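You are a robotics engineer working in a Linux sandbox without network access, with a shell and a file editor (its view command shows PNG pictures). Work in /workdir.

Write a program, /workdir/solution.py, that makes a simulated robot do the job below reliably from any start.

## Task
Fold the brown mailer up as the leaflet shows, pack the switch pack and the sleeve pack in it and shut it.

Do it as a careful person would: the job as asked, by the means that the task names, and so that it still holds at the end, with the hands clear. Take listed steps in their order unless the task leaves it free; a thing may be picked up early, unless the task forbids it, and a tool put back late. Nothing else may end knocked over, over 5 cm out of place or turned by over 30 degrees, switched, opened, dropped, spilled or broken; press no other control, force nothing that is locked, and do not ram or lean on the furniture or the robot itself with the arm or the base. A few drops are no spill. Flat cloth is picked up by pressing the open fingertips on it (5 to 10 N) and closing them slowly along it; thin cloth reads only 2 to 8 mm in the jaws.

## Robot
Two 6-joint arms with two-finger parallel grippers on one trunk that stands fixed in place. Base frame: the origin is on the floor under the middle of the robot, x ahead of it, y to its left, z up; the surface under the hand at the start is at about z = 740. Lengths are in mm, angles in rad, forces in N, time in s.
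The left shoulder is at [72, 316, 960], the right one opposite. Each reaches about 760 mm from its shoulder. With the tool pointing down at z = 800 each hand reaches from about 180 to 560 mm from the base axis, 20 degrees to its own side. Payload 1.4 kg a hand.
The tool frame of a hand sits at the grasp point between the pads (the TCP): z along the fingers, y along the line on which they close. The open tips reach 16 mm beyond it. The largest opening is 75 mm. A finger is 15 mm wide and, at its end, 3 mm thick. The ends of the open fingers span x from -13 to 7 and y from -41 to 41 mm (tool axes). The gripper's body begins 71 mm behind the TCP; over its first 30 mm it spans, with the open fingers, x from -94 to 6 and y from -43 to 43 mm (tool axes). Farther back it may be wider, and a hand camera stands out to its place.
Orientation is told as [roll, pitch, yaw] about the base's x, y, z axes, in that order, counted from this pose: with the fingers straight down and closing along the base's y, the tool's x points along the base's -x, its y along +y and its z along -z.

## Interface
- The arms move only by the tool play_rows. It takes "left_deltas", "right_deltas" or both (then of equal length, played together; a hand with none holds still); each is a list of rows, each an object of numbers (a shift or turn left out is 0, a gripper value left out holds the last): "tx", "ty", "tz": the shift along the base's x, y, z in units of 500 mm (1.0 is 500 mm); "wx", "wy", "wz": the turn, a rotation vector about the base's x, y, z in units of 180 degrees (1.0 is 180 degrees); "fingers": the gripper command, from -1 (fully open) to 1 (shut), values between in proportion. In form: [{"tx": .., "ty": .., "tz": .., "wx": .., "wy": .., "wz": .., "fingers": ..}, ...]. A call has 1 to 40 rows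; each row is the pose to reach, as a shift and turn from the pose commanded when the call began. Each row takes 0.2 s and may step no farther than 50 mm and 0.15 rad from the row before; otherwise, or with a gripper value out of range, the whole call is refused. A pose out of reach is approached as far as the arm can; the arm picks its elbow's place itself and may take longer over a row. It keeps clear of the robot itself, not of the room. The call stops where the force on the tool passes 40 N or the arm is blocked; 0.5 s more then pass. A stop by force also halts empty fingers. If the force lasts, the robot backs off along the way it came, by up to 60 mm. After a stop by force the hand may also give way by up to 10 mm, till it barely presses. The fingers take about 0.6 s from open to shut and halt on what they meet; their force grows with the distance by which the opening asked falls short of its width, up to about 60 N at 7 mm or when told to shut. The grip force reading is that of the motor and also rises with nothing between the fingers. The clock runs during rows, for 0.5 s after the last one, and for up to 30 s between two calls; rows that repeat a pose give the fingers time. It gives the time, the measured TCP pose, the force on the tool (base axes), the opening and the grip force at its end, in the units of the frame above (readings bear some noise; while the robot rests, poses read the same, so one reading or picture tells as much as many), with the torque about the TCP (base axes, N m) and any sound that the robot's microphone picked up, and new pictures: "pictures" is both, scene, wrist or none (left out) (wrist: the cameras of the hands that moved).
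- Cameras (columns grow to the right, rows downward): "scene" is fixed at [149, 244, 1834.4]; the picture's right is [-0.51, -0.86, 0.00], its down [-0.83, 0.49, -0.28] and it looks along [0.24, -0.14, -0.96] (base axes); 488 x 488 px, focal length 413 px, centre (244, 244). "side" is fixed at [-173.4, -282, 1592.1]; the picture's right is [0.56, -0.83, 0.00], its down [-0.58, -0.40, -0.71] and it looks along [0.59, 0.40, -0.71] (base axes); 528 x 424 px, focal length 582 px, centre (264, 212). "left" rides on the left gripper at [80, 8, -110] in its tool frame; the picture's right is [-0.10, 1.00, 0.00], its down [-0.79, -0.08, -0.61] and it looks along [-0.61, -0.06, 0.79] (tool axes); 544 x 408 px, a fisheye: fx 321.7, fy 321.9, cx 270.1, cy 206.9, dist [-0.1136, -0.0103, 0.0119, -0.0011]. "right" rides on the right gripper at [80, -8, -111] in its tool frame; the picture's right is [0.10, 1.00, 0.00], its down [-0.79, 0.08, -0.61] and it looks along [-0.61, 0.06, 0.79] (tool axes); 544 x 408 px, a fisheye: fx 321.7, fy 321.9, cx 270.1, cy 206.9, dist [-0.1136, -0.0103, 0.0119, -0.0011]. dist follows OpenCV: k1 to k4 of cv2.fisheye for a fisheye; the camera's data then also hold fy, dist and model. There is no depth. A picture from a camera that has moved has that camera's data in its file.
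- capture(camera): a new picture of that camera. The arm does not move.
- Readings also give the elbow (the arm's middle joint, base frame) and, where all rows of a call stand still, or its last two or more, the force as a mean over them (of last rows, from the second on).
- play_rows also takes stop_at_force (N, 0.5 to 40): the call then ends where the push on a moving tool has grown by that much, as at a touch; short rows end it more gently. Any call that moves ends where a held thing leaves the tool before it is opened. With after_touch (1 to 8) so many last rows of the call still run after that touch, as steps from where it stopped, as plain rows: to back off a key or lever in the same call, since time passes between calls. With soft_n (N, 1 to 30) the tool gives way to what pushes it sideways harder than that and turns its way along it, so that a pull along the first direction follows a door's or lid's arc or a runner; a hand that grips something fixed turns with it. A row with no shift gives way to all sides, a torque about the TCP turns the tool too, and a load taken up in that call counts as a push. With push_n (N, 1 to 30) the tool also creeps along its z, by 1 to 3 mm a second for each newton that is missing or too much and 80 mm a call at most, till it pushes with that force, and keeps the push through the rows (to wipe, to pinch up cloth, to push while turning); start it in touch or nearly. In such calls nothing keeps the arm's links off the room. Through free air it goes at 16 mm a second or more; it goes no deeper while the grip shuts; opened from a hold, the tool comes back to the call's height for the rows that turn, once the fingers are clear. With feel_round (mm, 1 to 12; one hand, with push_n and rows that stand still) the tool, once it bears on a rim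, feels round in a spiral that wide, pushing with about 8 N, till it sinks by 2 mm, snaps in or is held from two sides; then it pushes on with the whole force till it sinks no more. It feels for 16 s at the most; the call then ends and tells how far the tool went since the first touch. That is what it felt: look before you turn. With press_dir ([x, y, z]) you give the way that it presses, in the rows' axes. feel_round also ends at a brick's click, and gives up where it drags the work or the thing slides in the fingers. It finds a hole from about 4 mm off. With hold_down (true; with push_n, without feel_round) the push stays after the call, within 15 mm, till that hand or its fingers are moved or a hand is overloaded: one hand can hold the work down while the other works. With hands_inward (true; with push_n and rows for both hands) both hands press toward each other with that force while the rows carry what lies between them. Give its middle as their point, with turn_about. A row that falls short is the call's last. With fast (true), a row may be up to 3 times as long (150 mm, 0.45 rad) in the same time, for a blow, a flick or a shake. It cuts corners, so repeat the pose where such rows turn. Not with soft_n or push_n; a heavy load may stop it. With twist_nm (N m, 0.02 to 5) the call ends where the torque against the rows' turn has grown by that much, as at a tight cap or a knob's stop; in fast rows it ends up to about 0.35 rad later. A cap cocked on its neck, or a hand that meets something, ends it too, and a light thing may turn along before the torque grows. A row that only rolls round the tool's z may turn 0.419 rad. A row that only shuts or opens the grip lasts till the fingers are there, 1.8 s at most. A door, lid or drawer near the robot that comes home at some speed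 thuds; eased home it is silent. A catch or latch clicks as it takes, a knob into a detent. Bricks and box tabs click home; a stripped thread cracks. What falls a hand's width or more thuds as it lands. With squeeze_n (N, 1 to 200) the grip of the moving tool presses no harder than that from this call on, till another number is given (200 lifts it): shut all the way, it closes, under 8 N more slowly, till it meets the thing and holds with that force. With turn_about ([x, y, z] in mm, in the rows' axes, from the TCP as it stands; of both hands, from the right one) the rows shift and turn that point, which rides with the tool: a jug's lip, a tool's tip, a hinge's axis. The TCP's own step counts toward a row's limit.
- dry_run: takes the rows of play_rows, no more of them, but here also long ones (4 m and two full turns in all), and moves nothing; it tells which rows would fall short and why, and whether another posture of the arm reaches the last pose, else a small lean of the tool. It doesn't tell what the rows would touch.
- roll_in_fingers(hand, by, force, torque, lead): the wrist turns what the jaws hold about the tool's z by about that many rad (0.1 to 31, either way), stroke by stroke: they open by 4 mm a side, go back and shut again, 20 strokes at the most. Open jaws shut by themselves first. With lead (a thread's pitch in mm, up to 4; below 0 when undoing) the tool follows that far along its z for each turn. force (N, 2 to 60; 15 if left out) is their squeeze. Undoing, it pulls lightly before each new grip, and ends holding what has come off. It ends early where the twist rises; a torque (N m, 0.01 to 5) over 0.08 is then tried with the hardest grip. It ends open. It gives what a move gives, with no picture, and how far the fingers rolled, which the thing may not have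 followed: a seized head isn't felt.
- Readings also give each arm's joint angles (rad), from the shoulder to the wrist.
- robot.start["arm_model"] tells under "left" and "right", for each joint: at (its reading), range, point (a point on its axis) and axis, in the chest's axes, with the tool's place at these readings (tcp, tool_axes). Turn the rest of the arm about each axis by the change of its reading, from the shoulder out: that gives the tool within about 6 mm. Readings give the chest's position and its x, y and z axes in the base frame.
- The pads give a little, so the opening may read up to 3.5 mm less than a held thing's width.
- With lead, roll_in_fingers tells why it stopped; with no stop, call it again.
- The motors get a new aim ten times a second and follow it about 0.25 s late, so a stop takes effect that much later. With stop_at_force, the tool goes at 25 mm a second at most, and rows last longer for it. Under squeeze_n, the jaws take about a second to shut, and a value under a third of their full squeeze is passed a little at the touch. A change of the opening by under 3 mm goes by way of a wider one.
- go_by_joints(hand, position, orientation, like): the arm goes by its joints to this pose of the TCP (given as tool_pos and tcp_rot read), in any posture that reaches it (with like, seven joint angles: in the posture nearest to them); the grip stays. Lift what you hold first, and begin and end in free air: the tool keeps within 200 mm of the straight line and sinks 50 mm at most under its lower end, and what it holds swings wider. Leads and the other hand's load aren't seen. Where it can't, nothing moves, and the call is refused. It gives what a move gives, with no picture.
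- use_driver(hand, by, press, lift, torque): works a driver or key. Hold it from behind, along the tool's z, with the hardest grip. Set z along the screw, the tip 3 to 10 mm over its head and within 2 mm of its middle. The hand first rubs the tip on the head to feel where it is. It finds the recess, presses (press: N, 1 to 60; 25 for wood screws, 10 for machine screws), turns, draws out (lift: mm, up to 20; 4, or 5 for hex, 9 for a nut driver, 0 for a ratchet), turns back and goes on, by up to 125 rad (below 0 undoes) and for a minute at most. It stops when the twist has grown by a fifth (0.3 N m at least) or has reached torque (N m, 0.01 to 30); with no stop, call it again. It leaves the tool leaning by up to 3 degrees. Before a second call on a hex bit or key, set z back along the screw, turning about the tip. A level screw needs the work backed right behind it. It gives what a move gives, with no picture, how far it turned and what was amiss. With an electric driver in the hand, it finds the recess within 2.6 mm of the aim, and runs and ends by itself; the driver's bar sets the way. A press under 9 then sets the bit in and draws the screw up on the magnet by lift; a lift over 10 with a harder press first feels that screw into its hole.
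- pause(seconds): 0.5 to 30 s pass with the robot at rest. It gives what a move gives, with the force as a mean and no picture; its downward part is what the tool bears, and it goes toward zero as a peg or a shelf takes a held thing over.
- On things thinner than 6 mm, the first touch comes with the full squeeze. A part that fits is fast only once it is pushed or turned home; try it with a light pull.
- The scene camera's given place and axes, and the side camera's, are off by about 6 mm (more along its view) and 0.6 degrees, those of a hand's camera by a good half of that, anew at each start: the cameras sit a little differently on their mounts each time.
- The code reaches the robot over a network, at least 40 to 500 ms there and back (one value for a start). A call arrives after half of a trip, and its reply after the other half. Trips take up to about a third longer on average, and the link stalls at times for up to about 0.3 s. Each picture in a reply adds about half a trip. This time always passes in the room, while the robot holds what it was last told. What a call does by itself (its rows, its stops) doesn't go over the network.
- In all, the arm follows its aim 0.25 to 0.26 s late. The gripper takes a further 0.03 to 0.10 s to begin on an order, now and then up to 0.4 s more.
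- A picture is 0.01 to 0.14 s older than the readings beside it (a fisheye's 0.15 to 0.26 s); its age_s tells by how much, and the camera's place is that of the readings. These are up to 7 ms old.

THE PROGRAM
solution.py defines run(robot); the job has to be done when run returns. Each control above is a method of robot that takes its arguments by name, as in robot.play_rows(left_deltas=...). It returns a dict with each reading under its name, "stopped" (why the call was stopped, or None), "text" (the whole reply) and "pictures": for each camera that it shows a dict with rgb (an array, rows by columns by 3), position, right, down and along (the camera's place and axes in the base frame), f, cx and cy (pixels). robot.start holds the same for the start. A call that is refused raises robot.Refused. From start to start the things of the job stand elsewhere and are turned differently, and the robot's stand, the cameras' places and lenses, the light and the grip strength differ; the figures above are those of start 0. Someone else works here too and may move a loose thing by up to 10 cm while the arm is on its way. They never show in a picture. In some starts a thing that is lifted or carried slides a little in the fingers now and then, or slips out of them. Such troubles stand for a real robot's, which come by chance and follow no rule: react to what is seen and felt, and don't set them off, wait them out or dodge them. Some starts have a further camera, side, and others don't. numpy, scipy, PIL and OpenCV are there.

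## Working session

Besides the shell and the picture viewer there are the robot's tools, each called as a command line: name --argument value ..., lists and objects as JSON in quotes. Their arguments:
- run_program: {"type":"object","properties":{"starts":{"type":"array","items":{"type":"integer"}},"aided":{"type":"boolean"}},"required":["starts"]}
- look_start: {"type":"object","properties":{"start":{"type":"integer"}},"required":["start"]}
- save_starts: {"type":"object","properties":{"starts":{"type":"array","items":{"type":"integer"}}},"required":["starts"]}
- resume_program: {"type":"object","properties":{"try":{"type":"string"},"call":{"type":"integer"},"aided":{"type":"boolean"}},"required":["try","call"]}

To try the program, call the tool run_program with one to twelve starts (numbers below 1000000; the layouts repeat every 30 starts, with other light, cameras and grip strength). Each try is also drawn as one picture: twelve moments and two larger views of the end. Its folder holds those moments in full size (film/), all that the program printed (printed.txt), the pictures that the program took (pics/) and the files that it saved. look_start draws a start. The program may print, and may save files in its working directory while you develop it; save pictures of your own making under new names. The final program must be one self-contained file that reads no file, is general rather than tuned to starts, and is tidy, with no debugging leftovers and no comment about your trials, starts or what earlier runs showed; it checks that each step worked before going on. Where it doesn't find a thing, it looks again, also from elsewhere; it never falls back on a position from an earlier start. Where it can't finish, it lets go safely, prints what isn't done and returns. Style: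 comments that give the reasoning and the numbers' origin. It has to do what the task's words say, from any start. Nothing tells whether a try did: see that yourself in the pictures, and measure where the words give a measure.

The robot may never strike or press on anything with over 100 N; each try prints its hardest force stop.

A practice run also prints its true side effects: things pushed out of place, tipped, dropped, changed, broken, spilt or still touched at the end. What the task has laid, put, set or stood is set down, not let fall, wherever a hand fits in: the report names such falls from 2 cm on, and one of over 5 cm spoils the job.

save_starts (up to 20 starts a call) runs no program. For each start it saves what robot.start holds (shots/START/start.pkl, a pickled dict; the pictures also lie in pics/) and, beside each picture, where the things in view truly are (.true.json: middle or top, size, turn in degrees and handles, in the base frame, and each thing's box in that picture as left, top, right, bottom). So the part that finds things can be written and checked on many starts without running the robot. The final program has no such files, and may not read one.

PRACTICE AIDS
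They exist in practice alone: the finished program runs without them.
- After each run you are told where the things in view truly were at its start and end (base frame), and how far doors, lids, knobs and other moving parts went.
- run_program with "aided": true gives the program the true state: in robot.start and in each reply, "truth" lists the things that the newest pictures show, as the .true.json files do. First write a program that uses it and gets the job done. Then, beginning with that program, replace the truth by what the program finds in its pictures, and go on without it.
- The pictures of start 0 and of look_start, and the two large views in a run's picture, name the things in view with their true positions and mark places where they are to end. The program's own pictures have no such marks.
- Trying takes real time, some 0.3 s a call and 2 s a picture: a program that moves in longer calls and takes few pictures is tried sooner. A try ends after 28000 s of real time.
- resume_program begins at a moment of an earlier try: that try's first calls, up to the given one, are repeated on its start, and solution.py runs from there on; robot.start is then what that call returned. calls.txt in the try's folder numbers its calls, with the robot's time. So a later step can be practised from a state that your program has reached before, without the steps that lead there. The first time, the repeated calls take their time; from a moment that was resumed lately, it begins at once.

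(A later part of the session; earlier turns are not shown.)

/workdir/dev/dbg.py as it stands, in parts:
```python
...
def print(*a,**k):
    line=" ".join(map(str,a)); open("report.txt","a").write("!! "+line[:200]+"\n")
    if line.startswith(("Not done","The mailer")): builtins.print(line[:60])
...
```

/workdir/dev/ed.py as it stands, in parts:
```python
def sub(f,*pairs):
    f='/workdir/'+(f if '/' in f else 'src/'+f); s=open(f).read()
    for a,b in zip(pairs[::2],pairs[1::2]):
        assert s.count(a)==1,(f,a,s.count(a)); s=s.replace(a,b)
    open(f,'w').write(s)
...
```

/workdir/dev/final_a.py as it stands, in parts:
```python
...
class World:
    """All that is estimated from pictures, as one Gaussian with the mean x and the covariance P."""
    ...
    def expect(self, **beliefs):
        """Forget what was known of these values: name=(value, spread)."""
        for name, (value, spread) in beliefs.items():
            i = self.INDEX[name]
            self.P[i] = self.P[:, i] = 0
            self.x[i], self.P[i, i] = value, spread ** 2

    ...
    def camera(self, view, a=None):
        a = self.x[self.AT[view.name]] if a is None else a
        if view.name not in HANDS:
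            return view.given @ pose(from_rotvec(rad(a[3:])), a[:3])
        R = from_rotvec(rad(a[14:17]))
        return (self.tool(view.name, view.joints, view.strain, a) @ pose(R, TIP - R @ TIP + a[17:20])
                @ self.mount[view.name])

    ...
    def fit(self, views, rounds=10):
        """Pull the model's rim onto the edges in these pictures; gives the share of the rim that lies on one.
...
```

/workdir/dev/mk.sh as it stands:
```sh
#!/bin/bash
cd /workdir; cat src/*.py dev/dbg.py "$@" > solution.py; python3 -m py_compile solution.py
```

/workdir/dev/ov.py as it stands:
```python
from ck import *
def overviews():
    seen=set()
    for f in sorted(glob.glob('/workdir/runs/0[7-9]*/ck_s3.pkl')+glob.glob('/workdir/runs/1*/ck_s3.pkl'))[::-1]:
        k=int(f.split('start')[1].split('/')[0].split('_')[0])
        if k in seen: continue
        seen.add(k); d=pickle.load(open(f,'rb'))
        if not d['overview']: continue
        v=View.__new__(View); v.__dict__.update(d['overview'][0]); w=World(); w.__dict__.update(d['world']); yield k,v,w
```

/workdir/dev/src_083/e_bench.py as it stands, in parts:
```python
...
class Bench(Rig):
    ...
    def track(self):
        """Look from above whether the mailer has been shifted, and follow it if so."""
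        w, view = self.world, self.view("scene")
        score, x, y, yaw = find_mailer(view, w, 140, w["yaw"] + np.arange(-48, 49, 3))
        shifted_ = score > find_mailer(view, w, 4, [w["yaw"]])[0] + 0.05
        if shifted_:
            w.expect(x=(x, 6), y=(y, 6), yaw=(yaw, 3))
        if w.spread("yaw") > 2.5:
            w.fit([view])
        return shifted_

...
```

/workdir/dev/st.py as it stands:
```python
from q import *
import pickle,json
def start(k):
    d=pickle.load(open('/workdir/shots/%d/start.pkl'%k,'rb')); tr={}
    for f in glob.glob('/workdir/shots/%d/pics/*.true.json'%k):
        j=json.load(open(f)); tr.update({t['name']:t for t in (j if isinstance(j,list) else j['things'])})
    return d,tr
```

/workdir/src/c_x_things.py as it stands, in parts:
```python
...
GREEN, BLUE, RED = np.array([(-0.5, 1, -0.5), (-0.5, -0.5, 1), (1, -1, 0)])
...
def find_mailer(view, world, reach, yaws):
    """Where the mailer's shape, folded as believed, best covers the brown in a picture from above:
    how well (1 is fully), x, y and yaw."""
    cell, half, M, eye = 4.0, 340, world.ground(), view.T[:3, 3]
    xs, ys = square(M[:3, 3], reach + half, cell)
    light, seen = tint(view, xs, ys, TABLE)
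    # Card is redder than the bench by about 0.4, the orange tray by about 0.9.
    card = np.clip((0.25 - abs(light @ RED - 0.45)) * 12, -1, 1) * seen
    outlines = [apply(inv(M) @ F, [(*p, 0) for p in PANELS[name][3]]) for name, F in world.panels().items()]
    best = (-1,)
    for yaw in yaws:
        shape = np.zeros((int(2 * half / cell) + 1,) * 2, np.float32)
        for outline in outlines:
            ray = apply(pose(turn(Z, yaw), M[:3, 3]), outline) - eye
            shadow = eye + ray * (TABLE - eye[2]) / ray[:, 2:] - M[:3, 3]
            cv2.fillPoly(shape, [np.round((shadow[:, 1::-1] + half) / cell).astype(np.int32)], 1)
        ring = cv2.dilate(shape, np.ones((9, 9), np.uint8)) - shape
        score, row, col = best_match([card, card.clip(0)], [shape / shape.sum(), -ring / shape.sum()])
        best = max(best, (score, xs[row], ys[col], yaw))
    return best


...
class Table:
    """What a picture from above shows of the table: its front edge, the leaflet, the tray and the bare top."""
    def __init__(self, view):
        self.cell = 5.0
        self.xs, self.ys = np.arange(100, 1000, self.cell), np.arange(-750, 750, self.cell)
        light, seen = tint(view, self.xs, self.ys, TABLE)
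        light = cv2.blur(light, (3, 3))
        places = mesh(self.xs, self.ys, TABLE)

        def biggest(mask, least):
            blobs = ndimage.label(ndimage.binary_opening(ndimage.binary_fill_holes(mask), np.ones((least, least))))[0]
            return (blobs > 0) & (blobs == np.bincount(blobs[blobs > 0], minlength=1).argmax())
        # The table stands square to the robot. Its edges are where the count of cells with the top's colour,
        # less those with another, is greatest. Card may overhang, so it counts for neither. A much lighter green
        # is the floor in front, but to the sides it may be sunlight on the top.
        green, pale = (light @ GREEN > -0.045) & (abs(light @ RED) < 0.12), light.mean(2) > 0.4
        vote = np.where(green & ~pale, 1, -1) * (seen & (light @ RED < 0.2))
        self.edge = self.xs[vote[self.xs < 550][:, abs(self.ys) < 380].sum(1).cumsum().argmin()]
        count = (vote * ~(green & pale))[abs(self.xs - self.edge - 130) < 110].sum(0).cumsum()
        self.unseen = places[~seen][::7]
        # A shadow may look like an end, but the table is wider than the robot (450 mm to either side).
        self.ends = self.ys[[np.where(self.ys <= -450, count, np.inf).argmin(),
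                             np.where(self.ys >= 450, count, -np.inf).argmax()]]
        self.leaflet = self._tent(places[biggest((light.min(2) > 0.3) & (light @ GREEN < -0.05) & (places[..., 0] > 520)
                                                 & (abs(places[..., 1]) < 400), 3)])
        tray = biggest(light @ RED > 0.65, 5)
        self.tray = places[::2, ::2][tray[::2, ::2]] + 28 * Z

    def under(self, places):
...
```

View /workdir/dev/a.png

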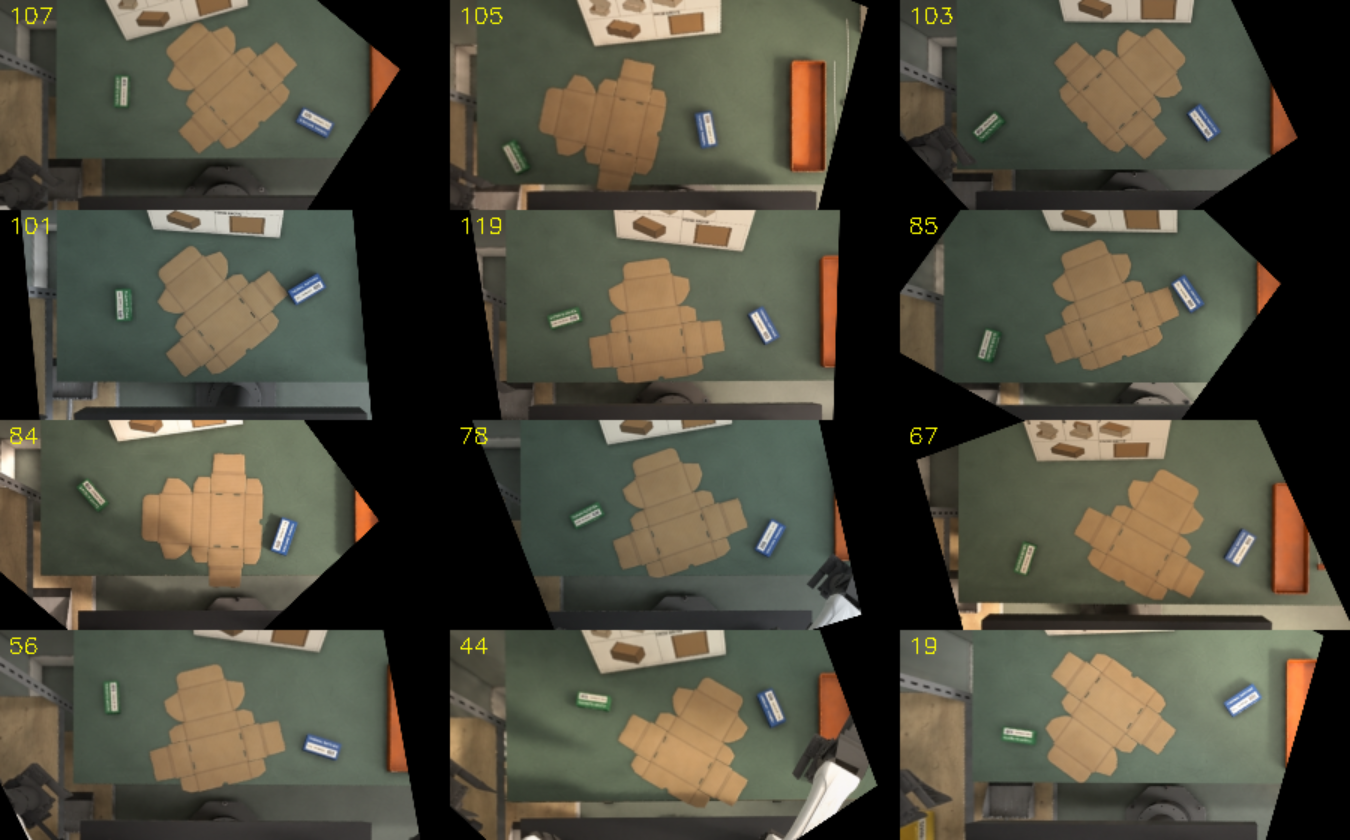

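```bash
cd /workdir/dev; python3 - <<'E'
from ed import *
sub('c_x_things.py',
"""    # Card is redder than the bench by about 0.4, the orange tray by about 0.9.
    card = np.clip((0.25 - abs(light @ RED - 0.45)) * 12, -1, 1) * seen
""","""    # Grey is redder than the bench by about 0.15, card by 0.33 and the orange tray by 0.7.
    card = np.clip((0.17 - abs(light @ RED - 0.37)) * 20, -1, 1) * seen
""",
"""        tray = biggest(light @ RED > 0.65, 5)
        self.tray = places[::2, ::2][tray[::2, ::2]] + 28 * Z
""","""        # The tray is 360 mm long and 28 mm high. Either of its ends may be out of sight.
        tray = biggest(light @ RED > 0.52, 5)
        if tray.any():
            first, last = self.xs[tray.any(1)][[0, -1]]
            tray = np.outer(tray.any(1) | (last - 360 < self.xs) & (self.xs < first + 360), tray.any(0))
        self.tray = places[::2, ::2][tray[::2, ::2]] + 28 * Z
""")
sub('e_bench.py',
"""        shifted_ = score > find_mailer(view, w, 4, [w["yaw"]])[0] + 0.05
""","""        elsewhere = np.hypot(x - w["x"], y - w["y"]) > 7 or abs(yaw - w["yaw"]) > 2
        shifted_ = elsewhere and score > find_mailer(view, w, 4, [w["yaw"]])[0] + 0.05
""")
E
python3 - <<'E'
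from ov import *
bad=0; S=[]
for k,v,w in overviews():
    v.T=w.camera(v) if False else v.T
    w2=World(); w2.expect(x=(430,15),y=(30,15))
    s,x,y,yaw=find_mailer(v,w2,300,np.arange(-180,180,6.0))
    w2.expect(x=(x,15),y=(y,15),yaw=(yaw,4)); w2.fit([v])
    a=find_mailer(v,w2,140,w2["yaw"]+np.arange(-6,7,3)); b=find_mailer(v,w2,4,[w2["yaw"]])
    t=Table(v)
    S.append((s,a[0],a[0]-b[0]))
    if s<0.8 or abs(a[0]-b[0])>0.02: print(k,np.round(S[-1],3))
print(np.min(S,0),np.median(S,0),np.max(S,0))
E
```

```text
50 [0.91 0.96 0.02]
44 [0.97 0.98 0.02]
[ 0.88  0.91 -0.  ] [0.92 0.96 0.  ] [0.97 0.98 0.02]
```

```bash
cd /workdir; cat src/h_fold.py
```

```text
class Folder(Packer):
    """The folds. A crease springs back to 0.6 of the most that it was bent, and gets that far only if it is held
    for some 15 s. So every right angle is made by bending to about 150 degrees and waiting."""
    CREEP = 20
    tries = 0       # how often the step under way has failed

    # Lifting flat card off the table

    def pry_way(self, arm, x, y, radius, duck=0, press=4.4):
        """No finger gets under flat card. So the inner face of one open finger presses on the flap's edge, towards
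        its crease at (x, y), and lifts it by friction: under 4 N the edge slips off, at 6 N it snaps away.
        It starts slowly, for the crease to yield. As it rises, the hand leans back by `duck` degrees, away from
        the lid's wing."""
        g = arm.sign
        inward, R = -g * Y, turn(g * X, -5) @ aim(-g * 90, 0, g * 90)

        def at(angle, more=0, push=press, lift=0.3):
            c, s, steep = np.cos(rad(angle)), np.sin(rad(angle)), rad(max(angle - 22, 0))
            force = push * (inward * np.cos(steep) - Z * np.sin(steep)) + lift * (s * inward + c * Z)
            point = (x, g * y, 0) + (radius + more) * (s * Z - c * inward) - HALF * inward
            leaning = turn(Y, -np.interp(angle, (28, 56), (0, duck))) @ R
            return dict(to=self.put(point, leaning, low_corner(R, 50)), force=self.along(*force))
        return [at(20, 14, 0, 0), at(0, 5, 0, 0), at(0, 5, 0, -2.5), at(0, 0, 4, -2.5), dict(at(0, lift=-1.5), rows=3),
                *[dict(at(a), rows=3 if a < 44 else 1) for a in range(4, 77, 4)], at(68, 14, 0, 0), at(68, 26, 0, 0)]

    def pry(self, arm, name, crease, least):
        """Pry till the flap stays up by at least this angle; each partial lift makes the next one easier.
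        The joints' friction may eat a newton of the push, so that is raised if the edge keeps slipping off."""
        w = self.world
        for press in (4.4, 4.6, 5.0, 5.4):
            if w[name] >= least:
                return
            self.approach(arm, name, lambda: self.pry_way(arm, *crease)[0]["to"], 50, (0, 0, -12))
            self.see(2, cameras=(arm.hand,))
            self.unsure = (name,)
            self.move(arm, *self.pry_way(arm, *crease, press=press))
            arm.task = None
            self.see(2, cameras=(arm.hand,), **{name: (least - 2, 15)})
        if w[name] < least:
            raise Trouble("the flap does not come up")

    # Front and back wall

    def edge_grip(self, arm, F, u, v, slant, flip):
        """The jaws on the panel with the frame F at (u, v), coming in from the arm's side, `slant` degrees askew."""
        z = np.array([arm.sign * np.cos(rad(slant)), -np.sign(v) * np.sin(rad(slant)), 0])
        R = np.c_[np.cross(Z, z), Z, z]
        return F @ hand_at((-arm.sign * u, v, 0), R * [-1, -1, 1] if R[1, 0] * v * flip > 0 else R)

    def wall_way(self, arm, name):
        """A wall is stiffer than the blank is heavy, so it is twisted up by its ear while the hand presses down
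        through it. To keep the wrist in its range the ear is bent along, and over the first 45 degrees the blank
        slides round. Gives the panels and the tool pose, each as a function of the wall's angle."""
        slant, flip, u, ear_angles, slide = {("back", "L"): (36, 1, 120, (56, 25, 0, -23), (5, 5, -20)),
                                             ("front", "R"): (40, -1, 112, (42, 35, 0, -22), (5, -15, -12)),
                                             ("front", "L"): (36, 1, 120, (10, 8, 0, -22), (0, 0, 0))}[name, arm.tag]
        w, ear, start, first = self.world, name[0] + "ear" + arm.tag, self.place(), self.world[name]
        folds, v = {n: w[n] for n in NAMES[1:]}, 94.5 if name == "back" else -94.5

        def panels(angle):
            x, y, heading = start + np.multiply(slide, max(0, min(angle, 45) - first) / 45)
            return frames(pose(turn(Z, heading - 90), (x, y, TABLE + HALF)),
                          {**folds, name: angle, ear: np.interp(angle, (0, 45, 90, 147), ear_angles)})
        return panels, lambda angle: self.edge_grip(arm, panels(angle)[ear], u, v, slant, flip)

    def fold_wall(self, arm, name, wish, top):
        """Twist a wall to `top`. Bent to its limit and held there, it then stays anywhere from 72 to 88 degrees."""
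        w, other, ear = self.world, self.other(arm), name[0] + "ear" + arm.tag
        crease, lying, full = (82 if name == "back" else -82, 90, 52.3), w[name] < 35, top > 140
        if not lying and not full:
            return
        panels, tool = self.wall_way(arm, name)
        angles = [a for a in (20, 45, 70, 100, 125) if w[name] < a < top] + [w[name], top]
        self.bring(np.add(wish, (0, 0, -20 * min(w[name] / 45, 1) * (name == "back"))),
                   poses_of(arm, [tool(w[name]) @ pose(None, -50 * Z), *map(tool, angles),
                                  *(self.pry_way(arm, *crease)[::11] if lying else ())])
                   + poses_of(other, [self.flap_pose(other)]),
                   [apply(F, OUTLINES[n]) for a in angles for n, F in panels(a).items()])
        self.hold_flap(other)
        if w[name] < 15:
            self.pry(arm, ear, crease, 30)
        else:
            self.see(2)
        first, (panels, tool) = w[name], self.wall_way(arm, name)
        # The jaws open no wider than keeps the lower finger off the table.
        self.approach(arm, "ear", lambda: tool(first), {"back": 44, "front": 24}[name] if lying else 31)
        self.move(arm, tool(first), speed=50)
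        self.pinch(arm)
        arm.way_out, self.unsure = (30, (0, 0, -45)), (name, ear)
        if lying:
            self.watch(other)
        last = 73 if full else 60
        try:
            self.move(arm, *[dict(to=tool(a), force=-min(9, 2 + a / 12) * Z) for a in np.linspace(first, top, 14)])
            if arm.opening < 0.6:
                raise Trouble("the ear slipped out of the jaws")
            if full:
                # The crease takes 0.8 N m, under which the wrist gives way by 5 degrees: ask for that much more.
                arm.trim[3:] = np.clip(arm.shortfall()[3:], -0.11, 0.11)
                self.move(arm, dict(force=-10 * Z, rows=2))
                self.wait(1.5 * self.CREEP)
                arm.trim[3:] = 0
            self.move(arm, *[dict(to=tool(a), force=-(a - last + 10) / 9 * Z) for a in np.linspace(top, last, 10)])
        finally:
            M = panels(last)["floor"]
            w.expect(x=(M[0, 3], 10), y=(M[1, 3], 10), yaw=(deg(np.arctan2(M[1, 0], M[0, 0])), 6),
                     **{name: (75 if full else 54, 5), ear: (0 if full else 15, 10)})
        self.watch(arm)
        # On the way the side flap bends the far ear back a little, and the gripper's body does so to the wing.
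        bent = [name[0] + "ear" + other.tag] * full + ["wing" + arm.tag] * (name == "back")
        self.see(**{part: (-9, 8) for part in bent})
        if w[name] < (66 if full else 38):
            raise Trouble(f"the {name} wall stays at {w[name]:.0f} degrees")

    # Ears and wings

    def sweep_way(self, arm, name):
        """A shut fingertip pushes an ear or a wing round its crease. Gives the ways there and back."""
        g, w = arm.sign, self.world
        # Where it pushes, how far round, and the hand's yaw, lean and spin at first and at last. It comes in well
        # behind the card: a nearly stretched arm may be 10 mm off, and a tip that meets the edge sticks there.
        u, v, top, behind, early, late = {"bear": (126, 82, 150, 35, (-85, 50, 90), (-20, 48, 35)),
                                          "fear": (126, -82, 150, 21, (-55, 32, 60), (-75, 30, 60)),
                                          "wing": (118, 162, 158, 26, (-75, 65, 90), (-20, 65, 50))}[name[:4]]

        def at(angle, beyond=0, off=5, push=False):
            F, turned = w.panels(**{name: angle})[name], np.clip((angle - 20) / 80, 0, 1)
            R = self.bench()[:3, :3] @ aim(*(early + turned * np.subtract(late, early)) * (g, 1, g))
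            force = 0.8 + (name[:4] == "wing") * max(angle - 110, 0) / 25
            point = apply(F, (-g * (u + beyond), v, -5)) - (off - 5) * F[:3, 2] * (1, 1, 0)
            return dict(to=hand_at(point, R), force=push * force * F[:3, 2])
        first = w[name]
        pushing = [at(a, push=True) for a in np.linspace(first, top, 12)]
        return ([at(first, 46 * (first < 40), behind), at(first, 1, behind), *pushing, dict(pushing[-1], rows=2)],
                [at(120), at(95), at(70), at(60, 8, 20)])

    def sweep(self, arm, name, wait):
        there, back = self.sweep_way(arm, name)
        self.approach(arm, name, lambda: there[0]["to"], 0, (0, 0, 0))
        arm.way_out, self.unsure = (0, (0, 0, -50)), (name,)
        self.move(arm, *there, speed=70)
        self.wait(wait)
        self.move(arm, *back, speed=100)
        arm.task = None
        self.world.expect(**{name: (86, 6)})

    def fold_ear(self, arm, wall, x):
        """An ear's lower edge would dig into the side flap if its wall stood upright, so the other hand holds
        the front wall at 75 degrees; the lid's weight does that for the back wall."""
        w, other, ear = self.world, self.other(arm), wall[0] + "ear" + arm.tag
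        if w[ear] >= 60:
            return
        self.bring((x, 0, 0), poses_of(arm, self.sweep_way(arm, ear)[0]) + poses_of(other, [self.front_pose(other)]))
        self.watch(arm)
        self.hold_front(other, 75)
        self.see(3, cameras=(arm.hand,))
        self.sweep(arm, ear, 0.6 * self.CREEP)
        self.watch(arm)
        w.loosen(back=4)
        self.see(2, (ear,), (arm.hand,))
        if w[ear] < 60:
            raise Trouble("the ear still stands out")

    # Side walls

    def ear_pose(self, arm, angle):
        w, ear = self.world, "bear" + arm.tag
        fold = w.panels(back=angle)[ear] @ inv(w.panels(back=90, **{ear: 90})[ear])
        return fold @ self.put((25, arm.sign * 90, 36), aim(0, 44))

    def right_back(self, arm):
        """Pull the back wall upright by its ear: the ear's corner would jam the side wall's fold below 85 degrees."""
        w = self.world
        self.approach(arm, "back ear", lambda: self.ear_pose(arm, w["back"]), 30, (0, 0, -45))
        self.move(arm, self.ear_pose(arm, w["back"]), speed=50)
        self.pinch(arm)
        self.move(arm, *[self.ear_pose(arm, a) for a in np.linspace(w["back"], 91, 4)],
                  dict(force=self.along(-1.5, 0, -4), rows=3))
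        self.watch(arm)
        self.see(2, cameras=(arm.hand,), back=(88, 4))

    def roll_stop(self, arm, y, height, opening, tilt=0, force=(0, 0)):
        """The inner finger's tip at this place across the box; the outer finger is `opening` farther out."""
        g = arm.sign
        return dict(to=self.put((-7, g * y, height), turn(X, -g * tilt) @ aim(0, 31), TIP - g * opening / 2 * Y),
                    open=opening, force=self.along(0, g * force[0], force[1]))

    def roll_way(self, arm):
        """The shut fingers slip under the pried flap and raise it. They open as they go, so that the outer finger
        keeps the outer wall upright while the inner one curls the inner wall over the ears and down."""
        at = functools.partial(self.roll_stop, arm)

        def raised(angle, tilt, opening=0, radius=100):
            c, s = np.cos(rad(angle)), np.sin(rad(angle))
            return at(93.2 + radius * c + 4 * s, HALF + radius * s, opening, tilt)

        def astride(angle):
            a, tilt = rad(angle - 3), min(104 - angle, 50)
            across, up = np.cos(a) - np.cos(rad(tilt)), np.sin(a) + np.sin(rad(tilt))
            return at(93.2 + 53 * across, HALF + 53 * up, 53, tilt)
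        outer = self.world["outer" + arm.tag]
        if outer > 30:      # it has sprung open again and hovers over the ears: take it between the open fingers
            way = [astride(a) for a in np.linspace(max(outer - 12, 36), 90, 7)]
            return [dict(way[0], to=way[0]["to"] @ pose(None, -60 * Z)), *way, at(48, 55, 56), at(51, 45, 56),
                    at(56, 35, 54), at(62, 30, 48)]
        return [at(240, 22, 0, 50), at(228, 8, 0, 50), at(202, 8, 0, 50), raised(15, 50, 0, 105), raised(30, 45),
                *[raised(45 + 50 * s, 38 * (1 - s), 75 * s) for s in np.linspace(0, 1, 11)],
                at(66, 96, 75), at(52, 80, 75), at(49, 64, 75), at(51, 45, 69), at(56, 35, 58), at(62, 30, 48)]

    def latch(self, arm):
        """The tabs meet the floor 17 degrees short of upright and would wedge there, so the walls are pinched
        together low down. A light grip then lets the inner wall be stroked down into the slots."""
        at = functools.partial(self.roll_stop, arm)
        if arm.miss()[2] > 14:
            raise Trouble("the inner wall does not go down")
        lowest = at(65, 13, 36, force=(1, -2))
        self.move(arm, at(64, 20, 40, force=(1, -2)), lowest, dict(lowest, rows=4),
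                  at(74, 13, 22), at(80, 13, 15), at(89, 13, 0), dict(rows=4), speed=40)
        if not 6 < arm.opening < 12:
            raise Trouble(f"the side wall is {arm.opening} mm thick")
        self.move(arm, dict(open=0, rows=5), dict(force=-12 * Z, rows=4), squeeze_n=4)
        self.move(arm, dict(open=0, force=-8 * Z, rows=4), squeeze_n=200)
        # Stiff jaws don't ease off by themselves. Set a little apart and canted, they press as lightly, with the
        # inner finger's tip alone.
        for tilt in (-8.5, -10.5):
            if "click" not in self.heard:
                self.move(arm, dict(at(85, 13, 12, -2), rows=4), at(85, 20, 12, -2), dict(at(85, 20, 12, tilt), rows=4),
                          at(85, 20, 12, tilt, (0, -8)), dict(at(85, 9, 12, tilt, (0, -8)), speed=20),
                          dict(force=-12 * Z, rows=3), at(85, 10, 12, -2))

    def seat(self, arm):
        """Press on the side wall's top till its tabs have clicked and are right home."""
        for x, force in ((-15, 21), (-25, 24), (-5, 27)):
            top = self.press_pose((x, arm.sign * 89.5, 63), aim(0, 31), 0)
            self.approach(arm, "top", lambda: top, 0, top[2, :3] * 18)
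            self.move(arm, shifted(top, 7 * Z))
            self.settle(arm)
            self.move(arm, top, dict(force=-force * Z, rows=8), dict(force=-force * Z, rows=3), speed=30)
            self.release(arm)
            if "click" in self.heard:
                return
        raise Trouble("the tabs do not click home")

    def fold_side(self, arm):
        w, other, t = self.world, self.other(arm), arm.tag
        crease = -7, 157.6, 63, 22
        home = {part + t: (angle, 0.3) for part, angle in dict(fear=90, bear=90, outer=90, top=86, inner=94).items()}
        walled = other.tag in self.latched
        self.bring((405, 0, 0), poses_of(arm, self.pry_way(arm, *crease)[::11] + self.roll_way(arm)[1::3])
                   + (self.side_hold(other) if walled else poses_of(other, [self.front_pose(other)])),
                   by=other if walled else None)
        self.watch(arm)
        if 30 < w["outer" + t] < 80 and not walled:
            self.right_back(other)
        self.hold_side(other, 12) if walled else self.hold_front(other, 89)
        self.see(3, cameras=(arm.hand,))
        if w["outer" + t] <= 30:
            self.pry(arm, "top" + t, crease, 11 - max(w["outer" + t], 0))
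            if w["back"] < (84 if walled else 89):
                self.right_back(arm)
        if w["outer" + t] < 80:
            self.approach(arm, "side flap's edge", lambda: self.roll_way(arm)[0]["to"],
                          self.roll_way(arm)[0]["open"], (0, 0, 0))
            self.heard, self.unsure, arm.way_out = "", ("side" + t,), (30, (-18, 0, -72))
            self.move(arm, *self.roll_way(arm), speed=60)
            w.expect(**home)
            self.latch(arm)
            self.watch(arm)
            self.see(3, () if "click" in self.heard else self.unsure, ("scene", arm.hand))
        if w["outer" + t] < 80:
            raise Trouble("the side wall springs open")
        self.unsure = ("side" + t,)
        self.seat(arm)
        w.expect(**home)
        self.latched += t

    # The lid's flaps

    def tuck_pose(self, arm, angle, lid):
        return self.edge_grip(arm, self.world.panels(tuck=angle, lid=lid)["tuck"], 56, 252, 40, -1)

    def fold_tuck(self, arm):
        """Twist the tuck flap over. The lid is bent back meanwhile, which spares the wrist a quarter of the turn."""
        w, other = self.world, self.other(arm)

        def way():
            return [dict(to=self.tuck_pose(arm, a, -a / 4.4), force=self.along(min(a / 15, 4), 0, -2))
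                    for a in np.linspace(w["tuck"], 115, 12)]

        def grip():
            return self.tuck_pose(arm, w["tuck"], w["lid"])
        if w["tuck"] > 45:
            return
        self.bring((395, 0, -12), poses_of(arm, [grip() @ pose(None, -45 * Z), *way()[::-2]]) + self.side_hold(other),
                   [self.card(lid=-15)], by=other)
        self.watch(arm)
        self.hold_side(other, 12)
        self.see(3)
        self.approach(arm, "tuck flap", grip, 34, (0, 0, -48))
        self.move(arm, grip(), speed=50)
        self.pinch(arm)
        self.unsure = ("tuck",)
        self.move(arm, *way())
        self.wait(self.CREEP)
        self.move(arm, *[self.tuck_pose(arm, *angles) for angles in ((95, -15), (80, -8), (62, -3))], speed=60)
        w.expect(tuck=(60, 7), lid=(-3, 4))
        self.watch(arm)
        self.see(2, ("tuck",))
        if w["tuck"] <= 45:
            raise Trouble(f"the tuck flap stays at {w['tuck']:.0f} degrees")

    def fold_wing(self, arm):
        """A wing has to stay at 87 degrees or so, else it lands on the side wall."""
        w, other, name = self.world, self.other(arm), "wing" + arm.tag
        self.bring((408, 0, 0), poses_of(arm, self.sweep_way(arm, name)[0][::3]) + self.side_hold(other), by=other)
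        self.watch(arm)
        self.hold_side(other)
        self.see(3)
        for _ in range(2):
            self.sweep(arm, name, self.CREEP)
            self.watch(arm)
            self.see(2, (name,))
            if w[name] > 84:
                return
        if w[name] < 78:
            raise Trouble(f"the wing stays at {w[name]:.0f} degrees")

    # The lid

    def ridge_stop(self, arm, angle, force=0.0):
        """A shut finger laid across the ridge between the lid and the tuck flap, its tip 22 mm beyond it."""
        g, tilt = arm.sign, np.interp(angle, (0, 22), (38, 58))
        ridge = apply(inv(self.bench()) @ self.world.panels(lid=angle, back=91)["lid"], (-g * 4, 227, -2))
        point = ridge + turn(Y, -max(tilt, angle)) @ (-22 * Z) + turn(Y, -tilt) @ (4 * X)
        R = turn(Y, -tilt) @ aim(-g * 90, 18)
        return dict(to=self.put(point, R, TIP + 4 * X), force=self.along(-force / 5 * (angle < 40), 0, -force))

    def crease_lid(self, arm):
        """Bend the lid over from its ridge; the push is straight down, so the box needs no holding.
        It goes as far as the tuck flap lets it before that lands on the front wall."""
        w = self.world

        def way():
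            first = w["lid"] + w["back"] - 91
            return [self.ridge_stop(arm, first)] + [self.ridge_stop(arm, a, min(5, 1 + a / 5))
                                                    for a in (5, 15, 25, 35, 45, 55, 65, 73, 80) if a > first]
        if w["lid"] > 40:
            return
        self.bring((408, 0, 0), poses_of(arm, way()) + self.closing_poses(arm), by=self.other(arm))
        self.watch(self.other(arm), arm)
        self.see(3)
        self.approach(arm, "lid", lambda: way()[0]["to"], 0, way()[0]["to"][:3, :3].T @ self.along(12, 0, 14))
        self.unsure = ("lid",)
        self.move(arm, *way(), speed=40)
        self.wait(self.CREEP)
        self.move(arm, *[self.ridge_stop(arm, *stop) for stop in ((72, 3), (62, 1), (50, 0), (40, 0))], speed=60)
        w.expect(lid=(49, 8), back=(91, 1))
        w.loosen(tuck=6)
        self.watch(arm)
        self.see(6, ("lid",))
        if w["lid"] <= 40:
            raise Trouble(f"the lid stays at {w['lid']:.0f} degrees")

    def wedge_stop(self, arm, lid, tuck, on, opening=None, tilt=None, force=(0, 0)):
        """The open hand astride the ridge, one finger at the lid and one at the tuck flap. The finger `on` that
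        panel touches it; with no opening and tilt given, both touch."""
        g, F = arm.sign, self.world.panels(lid=lid, tuck=tuck)
        points = {name: apply(inv(self.bench()) @ F[name], (-g * 8, v, -2))
                  for name, v in (("lid", 189), ("tuck", 263.5))}
        span = points["lid"] - points["tuck"]
        opening = min(np.linalg.norm(span), 75) if opening is None else opening
        R = turn(Y, -(deg(np.arctan2(span[2], span[0])) if tilt is None else tilt)) @ aim(-g * 90, 36)
        side = np.sign(R[0, 1]) * (1 if on == "lid" else -1)
        return dict(to=self.put(points[on], R, TIP + (4, side * opening / 2, 0)), open=opening,
                    force=self.along(force[0], 0, force[1]))

    def closing_way(self, arm):
        """One finger bends the tuck flap under till it lies on the wings. The jaws then keep it there and take the
        lid down till the flap's edge is behind the front wall. Last, the other finger presses the lid home."""
        lid, tuck, at = self.world["lid"], self.world["tuck"], functools.partial(self.wedge_stop, arm)
        lid = max(lid, 45)
        return ([at(lid, tuck - 25, "tuck", 60, 45)]
                + [at(lid - a / 15, tuck + a, "tuck", 60, 45, (a / 26, 0)) for a in np.linspace(0, 118 - tuck, 7)],
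                [at(lid - 2, 116, "tuck", 52, force=(2.1, 0)), dict(at(lid - 1, 114, "tuck", force=(1.9, 0)), rows=4),
                 at(60, 114, "tuck", force=(1.7, -1)), at(69, 114, "tuck", force=(1.2, -2))],
                [at(70, 100, "lid", 52, 18, (0, -2)), at(76, 100, "lid", 56, 8, (0, -3))],
                [at(84, 100, "lid", 56, -6, (0, -7)), at(92, 100, "lid", 56, -10, (0, -12))])

    def backstop_pose(self, arm, gap=0, height=0):
        """An open hand set on the table so that one finger stands just behind the back wall, past its middle.
        The arms come close there, so with each new try it stays farther to its own side."""
        return self.press_pose((110 + gap, arm.sign * (12 * self.tries - 26), height), aim(-arm.sign * 90, 42), 56)

    def closing_poses(self, arm):
        other = self.other(arm)
        return (poses_of(arm, [part[k] for part in self.closing_way(arm) for k in (0, -1)])
                + poses_of(other, [self.backstop_pose(other, 34, 20)]))

    def tuck_in(self, arm):
        other = self.other(arm)
        self.watch(arm, opening=60)
        self.approach(other, "backstop", lambda: self.backstop_pose(other, 15, 20), 56, (0, 0, 0))
        other.way_out = 56, other.goal[:3, :3].T @ self.along(15, other.sign * 40, 25)
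        self.move(other, self.backstop_pose(other, 7, 7), speed=50)
        self.settle(other)
        self.move(other, self.backstop_pose(other, 0, 5), self.backstop_pose(other), dict(force=-7 * Z), speed=30)
        *ways, press = self.closing_way(arm)
        self.approach(arm, "lid", lambda: ways[0][0]["to"], 60, (0, 0, 0))
        arm.way_out = 60, press[-1]["to"][2, :3] * 70
        self.settle(arm, within=2)
        for stops in ways:
            self.move(arm, *stops, speed=40)
        self.world.expect(lid=(82, 5), tuck=(97, 5))
        self.rest(other)

    def shut_lid(self, arm):
        w, self.unsure = self.world, ("closure",)
        if w["lid"] < 72 or w["tuck"] < 75:
            self.tuck_in(arm)
        else:
            self.approach(arm, "lid", lambda: self.closing_way(arm)[-1][0]["to"], 56, (-24, 0, -32))
        self.move(arm, *self.closing_way(arm)[-1], speed=40)
        self.wait(self.CREEP)
        w.expect(lid=(90, 4), tuck=(89, 3))
        self.watch(arm, self.other(arm))
        self.see(6, self.unsure, ("scene", *HANDS))
        if w["lid"] > 72:       # the last few degrees show only from the side
            self.watch(arm, self.other(arm), level=True)
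            self.see(lid=(89, 5), tuck=(91, 2))
        if w["lid"] + w["back"] < 176 or w["tuck"] < 80:
            raise Trouble(f"the lid stays at {w['lid']:.0f} degrees and its flap at {w['tuck']:.0f}")

    # Steps and their failure

    def attempt(self, what, step, *args):
        """Do a step. Each step starts from what is seen and raises Trouble unless it sees or feels that it worked."""
        for tries in range(4):
            self.tries = tries
            try:
                if tries:
                    self.recover()
                self.unsure = ()
                if self.measured == len(self.arms):
                    self.mind_packs()
                return step(*args)
            except Exception as trouble:    # also a refused call, or a plan that can't be computed from what is seen
                print(f"{what}: {trouble}")
        raise Trouble(what)

    def with_both(self, action):
        """Each arm does this, the one that holds the box down last. If the first is hemmed in, it waits its turn."""
        first, second = sorted(self.arms.values(), key=lambda arm: np.linalg.norm(arm.force))
        try:
            action(first)
        except Trouble:
            action(second)
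            action(first)
        else:
            action(second)

    def recover(self):
        """Let go, stand back and look at everything anew."""
        self.with_both(self.release)
        if self.measured < len(self.arms):
            return
        self.with_both(self.watch)
        self.world.loosen(**{name: 5 for name in ("front", "back", "lid") if self.world[name] > 20})
        self.see(8, doubt=self.unsure)

    def steps(self):
        """The job in the leaflet's order. A wall's wished place is where the wrist has most room for its twist.
        The right wrist can lift the front wall off the table but not bend it fully, so the left one takes over."""
        L, R = self.left, self.right
        return [("find the things", self.survey),
                *[(f"measure the {arm.hand} arm", self.calibrate, arm) for arm in (L, R)],
                *[(f"lay the {name} aside", self.lay_aside, name) for name in PACKS],
                ("fold the back wall", self.fold_wall, L, "back", (400, 30, 35), 152),
                ("lift the front wall", self.fold_wall, R, "front", (430, 15, 18), 105),
                ("fold the front wall", self.fold_wall, L, "front", (428, 4, 7), 151),
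                *[(f"fold the {arm.hand} {wall} ear", self.fold_ear, arm, wall, x)
                  for arm, x in ((L, 414), (R, 400)) for wall in ("back", "front")],
                *[(f"fold the {arm.hand} side wall", self.fold_side, arm) for arm in (R, L)],
                ("pack the switch pack", self.pack, "switch pack", 3),
                ("pack the sleeve pack", self.pack, "sleeve pack", 21),
                ("fold the tuck flap", self.fold_tuck, L),
                *[(f"fold the {arm.hand} wing", self.fold_wing, arm) for arm in (L, R)],
                ("crease the lid", self.crease_lid, L),
                ("shut the lid", self.shut_lid, L)]

    def work(self):
        steps = self.steps()
        try:
            while steps:
                self.attempt(*steps[0])
                steps.pop(0)
            print("The mailer is folded, packed and shut.")
        except Trouble:
            print("Not done:", "; ".join(step[0] for step in steps))
        for action in (self.release, self.rest):
            try:
                self.with_both(action)
            except Exception as trouble:
                print(f"clear the hands: {trouble}")


def run(robot):
    Folder(robot).work()
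```

```bash
cd /workdir; bash dev/mk.sh; cd dev; timeout 500 python3 mock.py 0 2>&1 | tail -8; awk 'length>120' ../src/*.py | wc -l
```

```text
start 0
   fold the left side wall [410.   0.   3.] t675 cpu2 d0 L arm fold_side/latch=-5 
   pack the switch pack [420. -13. -45.] t746 cpu3 d0 high=189 
   edge 185 near 633  t1113 cpu 29
0
```

run_program --starts '[105,108,111,112,113,114,115,116,130,131,132,133]' --aided true

```text
start 105: the program ran to its end; ended at 1307 s after 523 calls; force stops 0; side effects: none; picture: runs/100_start105/film.png
truly, at the start (base frame, mm): brown mailer middle [374.0, 162.0, 742.0], turned -12.0 degrees; switch pack middle [363.0, -106.0, 749.0], turned 11.0 degrees; brown mailer inside top [374.0, 166.0, 743.0], turned -12.0 degrees; sleeve pack middle [271.0, 523.0, 748.0], turned -152.0 degrees; brown mailer left lid wing middle [307.0, 353.0, 742.0], turned to -0.0 degrees (shut 90.0, open 0.0); brown mailer lid middle [410.0, 331.0, 742.0], turned to 0.0 degrees (shut 90.0, open 0.0); brown mailer tuck flap middle [427.0, 411.0, 742.0], turned to 0.0 degrees (shut 90.0, open 0.0); scrap tray middle [405.0, -440.0, 754.0], turned -90.0 degrees; brown mailer left back ear middle [279.0, 270.0, 742.0], turned to -0.0 degrees (shut 90.0, open 0.0); brown mailer back wall middle [392.0, 248.0, 742.0], turned to -0.1 degrees (shut 90.0, open 0.0); rusty switch middle [310.0, -550.0, 744.0], turned -85.0 degrees; brown mailer right lid wing middle [512.0, 310.0, 742.0], turned to -0.0 degrees (shut 90.0, open 0.0); brown mailer left outer wall middle [252.0, 188.0, 742.0], turned to -0.0 degrees (shut 90.0, open 0.0); brown mailer left wall top middle [219.0, 195.0, 742.0], turned to -0.0 degrees (shut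 90.0, open 0.0); switch lead middle [455.0, -537.0, 742.0]; brown mailer left inner wall middle [187.0, 202.0, 742.0], turned to -0.0 degrees (shut 90.0, open 0.0)
truly, at the end (base frame, mm): brown mailer middle [411.0, -6.0, 741.0], turned -91.0 degrees; scrap tray middle [405.0, -440.0, 754.0], turned -90.0 degrees; rusty switch middle [310.0, -550.0, 744.0], turned -85.0 degrees; switch lead middle [455.0, -537.0, 742.0]; bright switch middle [450.0, -575.0, 744.0], turned -96.0 degrees; brown mailer right wall top middle [409.0, -96.0, 803.0], turned to 86.2 degrees (shut 90.0, open 0.0); brown mailer left wall top middle [413.0, 84.0, 803.0], turned to 89.7 degrees (shut 90.0, open 0.0); brown mailer right outer wall middle [409.0, -100.0, 772.0], turned to 89.6 degrees (shut 90.0, open 0.0); brown mailer left outer wall middle [413.0, 88.0, 772.0], turned to 89.5 degrees (shut 90.0, open 0.0); brown mailer right inner wall middle [409.0, -92.0, 773.0], turned to 93.1 degrees (shut 90.0, open 0.0); brown mailer left inner wall middle [413.0, 80.0, 773.0], turned to 89.7 degrees (shut 90.0, open 0.0); brown mailer right lid wing middle [410.0, -87.0, 778.0], turned to 93.3 degrees (shut 90.0, open 0.0); switch lead middle [596.0, -577.0, 742.0]; brown mailer front wall middle [354.0, -5.0, 772.0], turned to 89.1 degrees (shut 90.0, open 0.0); brown mailer tuck flap middle [357.0, -5.0, 771.0], turned to 88.2 degrees (shut 90.0, open 0.0); brown mailer lid middle [411.0, -6.0, 800.0], turned to 91.4 degrees (shut 90.0, open 0.0)
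truly, parts that move: brown mailer left lid wing turns from 90 (shut) to 0 (open) degrees: -0 at the start, -30.5 to 156.8 on the way, 93.7 at the end; brown mailer lid turns from 90 (shut) to 0 (open) degrees: 0 at the start, -24.4 to 91.4 on the way, 91.4 at the end; brown mailer tuck flap turns from 90 (shut) to 0 (open) degrees: 0 at the start, 0 to 114.2 on the way, 88.2 at the end; brown mailer left back ear turns from 90 (shut) to 0 (open) degrees: -0 at the start, -18.9 to 144.3 on the way, 89.5 at the end; brown mailer back wall turns from 90 (shut) to 0 (open) degrees: -0.1 at the start, -0.1 to 145.2 on the way, 91 at the end; brown mailer right lid wing turns from 90 (shut) to 0 (open) degrees: -0 at the start, -0 to 156.4 on the way, 93.3 at the end; brown mailer left outer wall turns from 90 (shut) to 0 (open) degrees: -0 at the start, -0.1 to 90.4 on the way, 89.5 at the end; brown mailer left wall top turns from 90 (shut) to 0 (open) degrees: -0 at the start, -1 to 96.3 on the way, 89.7 at the end
The mailer is folded, packed and shut.

start 108: the program ran to its end; ended at 1220 s after 519 calls; force stops 0; side effects: none; picture: runs/100_start108/film.png
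truly, at the start (base frame, mm): brown mailer middle [418.0, -23.0, 741.0], turned -71.0 degrees; switch pack middle [401.0, -322.0, 749.0], turned 151.0 degrees; brown mailer inside top [422.0, -22.0, 743.0], turned -71.0 degrees; sleeve pack middle [480.0, 284.0, 748.0], turned -64.0 degrees; brown mailer left front ear middle [300.0, 58.0, 741.0], turned to -0.0 degrees (shut 90.0, open 0.0); brown mailer right front ear middle [373.0, -160.0, 741.0], turned to -0.0 degrees (shut 90.0, open 0.0); brown mailer left wall top middle [368.0, 126.0, 741.0], turned to 0.0 degrees (shut 90.0, open 0.0); brown mailer front wall middle [336.0, -51.0, 741.0], turned to 0.0 degrees (shut 90.0, open 0.0); brown mailer left outer wall middle [378.0, 94.0, 741.0], turned to -0.0 degrees (shut 90.0, open 0.0); brown mailer left inner wall middle [357.0, 158.0, 741.0], turned to 0.0 degrees (shut 90.0, open 0.0); brown mailer right outer wall middle [457.0, -141.0, 741.0], turned to -0.0 degrees (shut 90.0, open 0.0); brown mailer right wall top middle [468.0, -173.0, 741.0], turned to 0.0 degrees (shut 90.0, open 0.0); brown mailer right inner wall middle [479.0, -205.0, 741.0], turned to 0.0 degrees (shut 90.0, open 0.0); brown mailer left back ear middle [462.0, 113.0, 741.0], turned to 0.0 degrees (shut 90.0, open 0.0); brown mailer back wall middle [500.0, 4.0, 741.0], turned to -0.0 degrees (shut 90.0, open 0.0); brown mailer right back ear middle [536.0, -105.0, 741.0], turned to 0.0 degrees (shut 90.0, open 0.0)
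truly, at the end (base frame, mm): brown mailer middle [434.0, 4.0, 741.0], turned -98.0 degrees; scrap tray middle [505.0, -590.0, 754.0], turned -90.0 degrees; rusty switch middle [410.0, -700.0, 744.0], turned -85.0 degrees; brown mailer left wall top middle [447.0, 93.0, 803.0], turned to 89.8 degrees (shut 90.0, open 0.0); brown mailer right wall top middle [422.0, -86.0, 803.0], turned to 85.6 degrees (shut 90.0, open 0.0); brown mailer left outer wall middle [447.0, 96.0, 772.0], turned to 89.5 degrees (shut 90.0, open 0.0); brown mailer left inner wall middle [446.0, 89.0, 773.0], turned to 89.6 degrees (shut 90.0, open 0.0); brown mailer right outer wall middle [421.0, -89.0, 772.0], turned to 89.6 degrees (shut 90.0, open 0.0); brown mailer right inner wall middle [422.0, -82.0, 773.0], turned to 93.7 degrees (shut 90.0, open 0.0); brown mailer right lid wing middle [424.0, -77.0, 778.0], turned to 91.6 degrees (shut 90.0, open 0.0); switch lead middle [555.0, -687.0, 742.0]; brown mailer front wall middle [378.0, 12.0, 772.0], turned to 89.1 degrees (shut 90.0, open 0.0); brown mailer tuck flap middle [381.0, 11.0, 771.0], turned to 88.2 degrees (shut 90.0, open 0.0); brown mailer lid middle [435.0, 4.0, 800.0], turned to 91.4 degrees (shut 90.0, open 0.0)
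truly, parts that move: brown mailer left front ear turns from 90 (shut) to 0 (open) degrees: -0 at the start, -24.9 to 155.8 on the way, 89.5 at the end; brown mailer right front ear turns from 90 (shut) to 0 (open) degrees: -0 at the start, -28.9 to 151.2 on the way, 89.5 at the end; brown mailer left wall top turns from 90 (shut) to 0 (open) degrees: 0 at the start, -0.9 to 98 on the way, 89.8 at the end; brown mailer front wall turns from 90 (shut) to 0 (open) degrees: 0 at the start, -0.1 to 148 on the way, 89.1 at the end; brown mailer left outer wall turns from 90 (shut) to 0 (open) degrees: -0 at the start, -1.1 to 90 on the way, 89.5 at the end; brown mailer left inner wall turns from 90 (shut) to 0 (open) degrees: 0 at the start, 0 to 111.3 on the way, 89.6 at the end; brown mailer right outer wall turns from 90 (shut) to 0 (open) degrees: -0 at the start, -8 to 90.4 on the way, 89.6 at the end; brown mailer right wall top turns from 90 (shut) to 0 (open) degrees: 0 at the start, -1.1 to 98.4 on the way, 85.6 at the end
The mailer is folded, packed and shut.

start 111: the program ran to its end; ended at 1393 s after 550 calls; force stops 0; side effects: none; picture: runs/100_start111/film.png
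truly, at the start (base frame, mm): brown mailer middle [490.0, -59.0, 741.0], turned -108.0 degrees; switch pack middle [483.0, -373.0, 749.0], turned -85.0 degrees; brown mailer inside top [494.0, -61.0, 743.0], turned -108.0 degrees; sleeve pack middle [468.0, 338.0, 748.0], turned -67.0 degrees; brown mailer right front ear middle [372.0, -141.0, 741.0], turned to -0.0 degrees (shut 90.0, open 0.0); brown mailer front wall middle [408.0, -32.0, 741.0], turned to 0.0 degrees (shut 90.0, open 0.0); brown mailer right outer wall middle [451.0, -177.0, 741.0], turned to -0.0 degrees (shut 90.0, open 0.0); brown mailer right wall top middle [440.0, -209.0, 741.0], turned to 0.0 degrees (shut 90.0, open 0.0); brown mailer right inner wall middle [429.0, -241.0, 741.0], turned to 0.0 degrees (shut 90.0, open 0.0); brown mailer right back ear middle [535.0, -195.0, 741.0], turned to 0.0 degrees (shut 90.0, open 0.0); brown mailer left front ear middle [445.0, 77.0, 741.0], turned to -0.0 degrees (shut 90.0, open 0.0); brown mailer back wall middle [573.0, -87.0, 741.0], turned to -0.0 degrees (shut 90.0, open 0.0); brown mailer left outer wall middle [529.0, 58.0, 741.0], turned to -0.0 degrees (shut 90.0, open 0.0); brown mailer right lid wing middle [621.0, -213.0, 741.0], turned to 0.0 degrees (shut 90.0, open 0.0); brown mailer left wall top middle [540.0, 90.0, 741.0], turned to 0.0 degrees (shut 90.0, open 0.0); brown mailer left back ear middle [607.0, 23.0, 741.0], turned to 0.0 degrees (shut 90.0, open 0.0)
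truly, at the end (base frame, mm): brown mailer middle [421.0, 5.0, 741.0], turned -91.0 degrees; brown mailer left wall top middle [422.0, 95.0, 803.0], turned to 87.4 degrees (shut 90.0, open 0.0); scrap tray middle [555.0, -590.0, 754.0], turned -90.0 degrees; brown mailer right wall top middle [419.0, -85.0, 803.0], turned to 84.6 degrees (shut 90.0, open 0.0); brown mailer left outer wall middle [422.0, 98.0, 772.0], turned to 89.5 degrees (shut 90.0, open 0.0); brown mailer right outer wall middle [419.0, -89.0, 772.0], turned to 89.6 degrees (shut 90.0, open 0.0); brown mailer left inner wall middle [422.0, 91.0, 773.0], turned to 91.9 degrees (shut 90.0, open 0.0); brown mailer right inner wall middle [419.0, -82.0, 773.0], turned to 94.7 degrees (shut 90.0, open 0.0); rusty switch middle [460.0, -700.0, 744.0], turned -85.0 degrees; brown mailer front wall middle [364.0, 6.0, 772.0], turned to 89.1 degrees (shut 90.0, open 0.0); brown mailer tuck flap middle [367.0, 6.0, 771.0], turned to 88.4 degrees (shut 90.0, open 0.0); brown mailer lid middle [421.0, 5.0, 800.0], turned to 91.2 degrees (shut 90.0, open 0.0)
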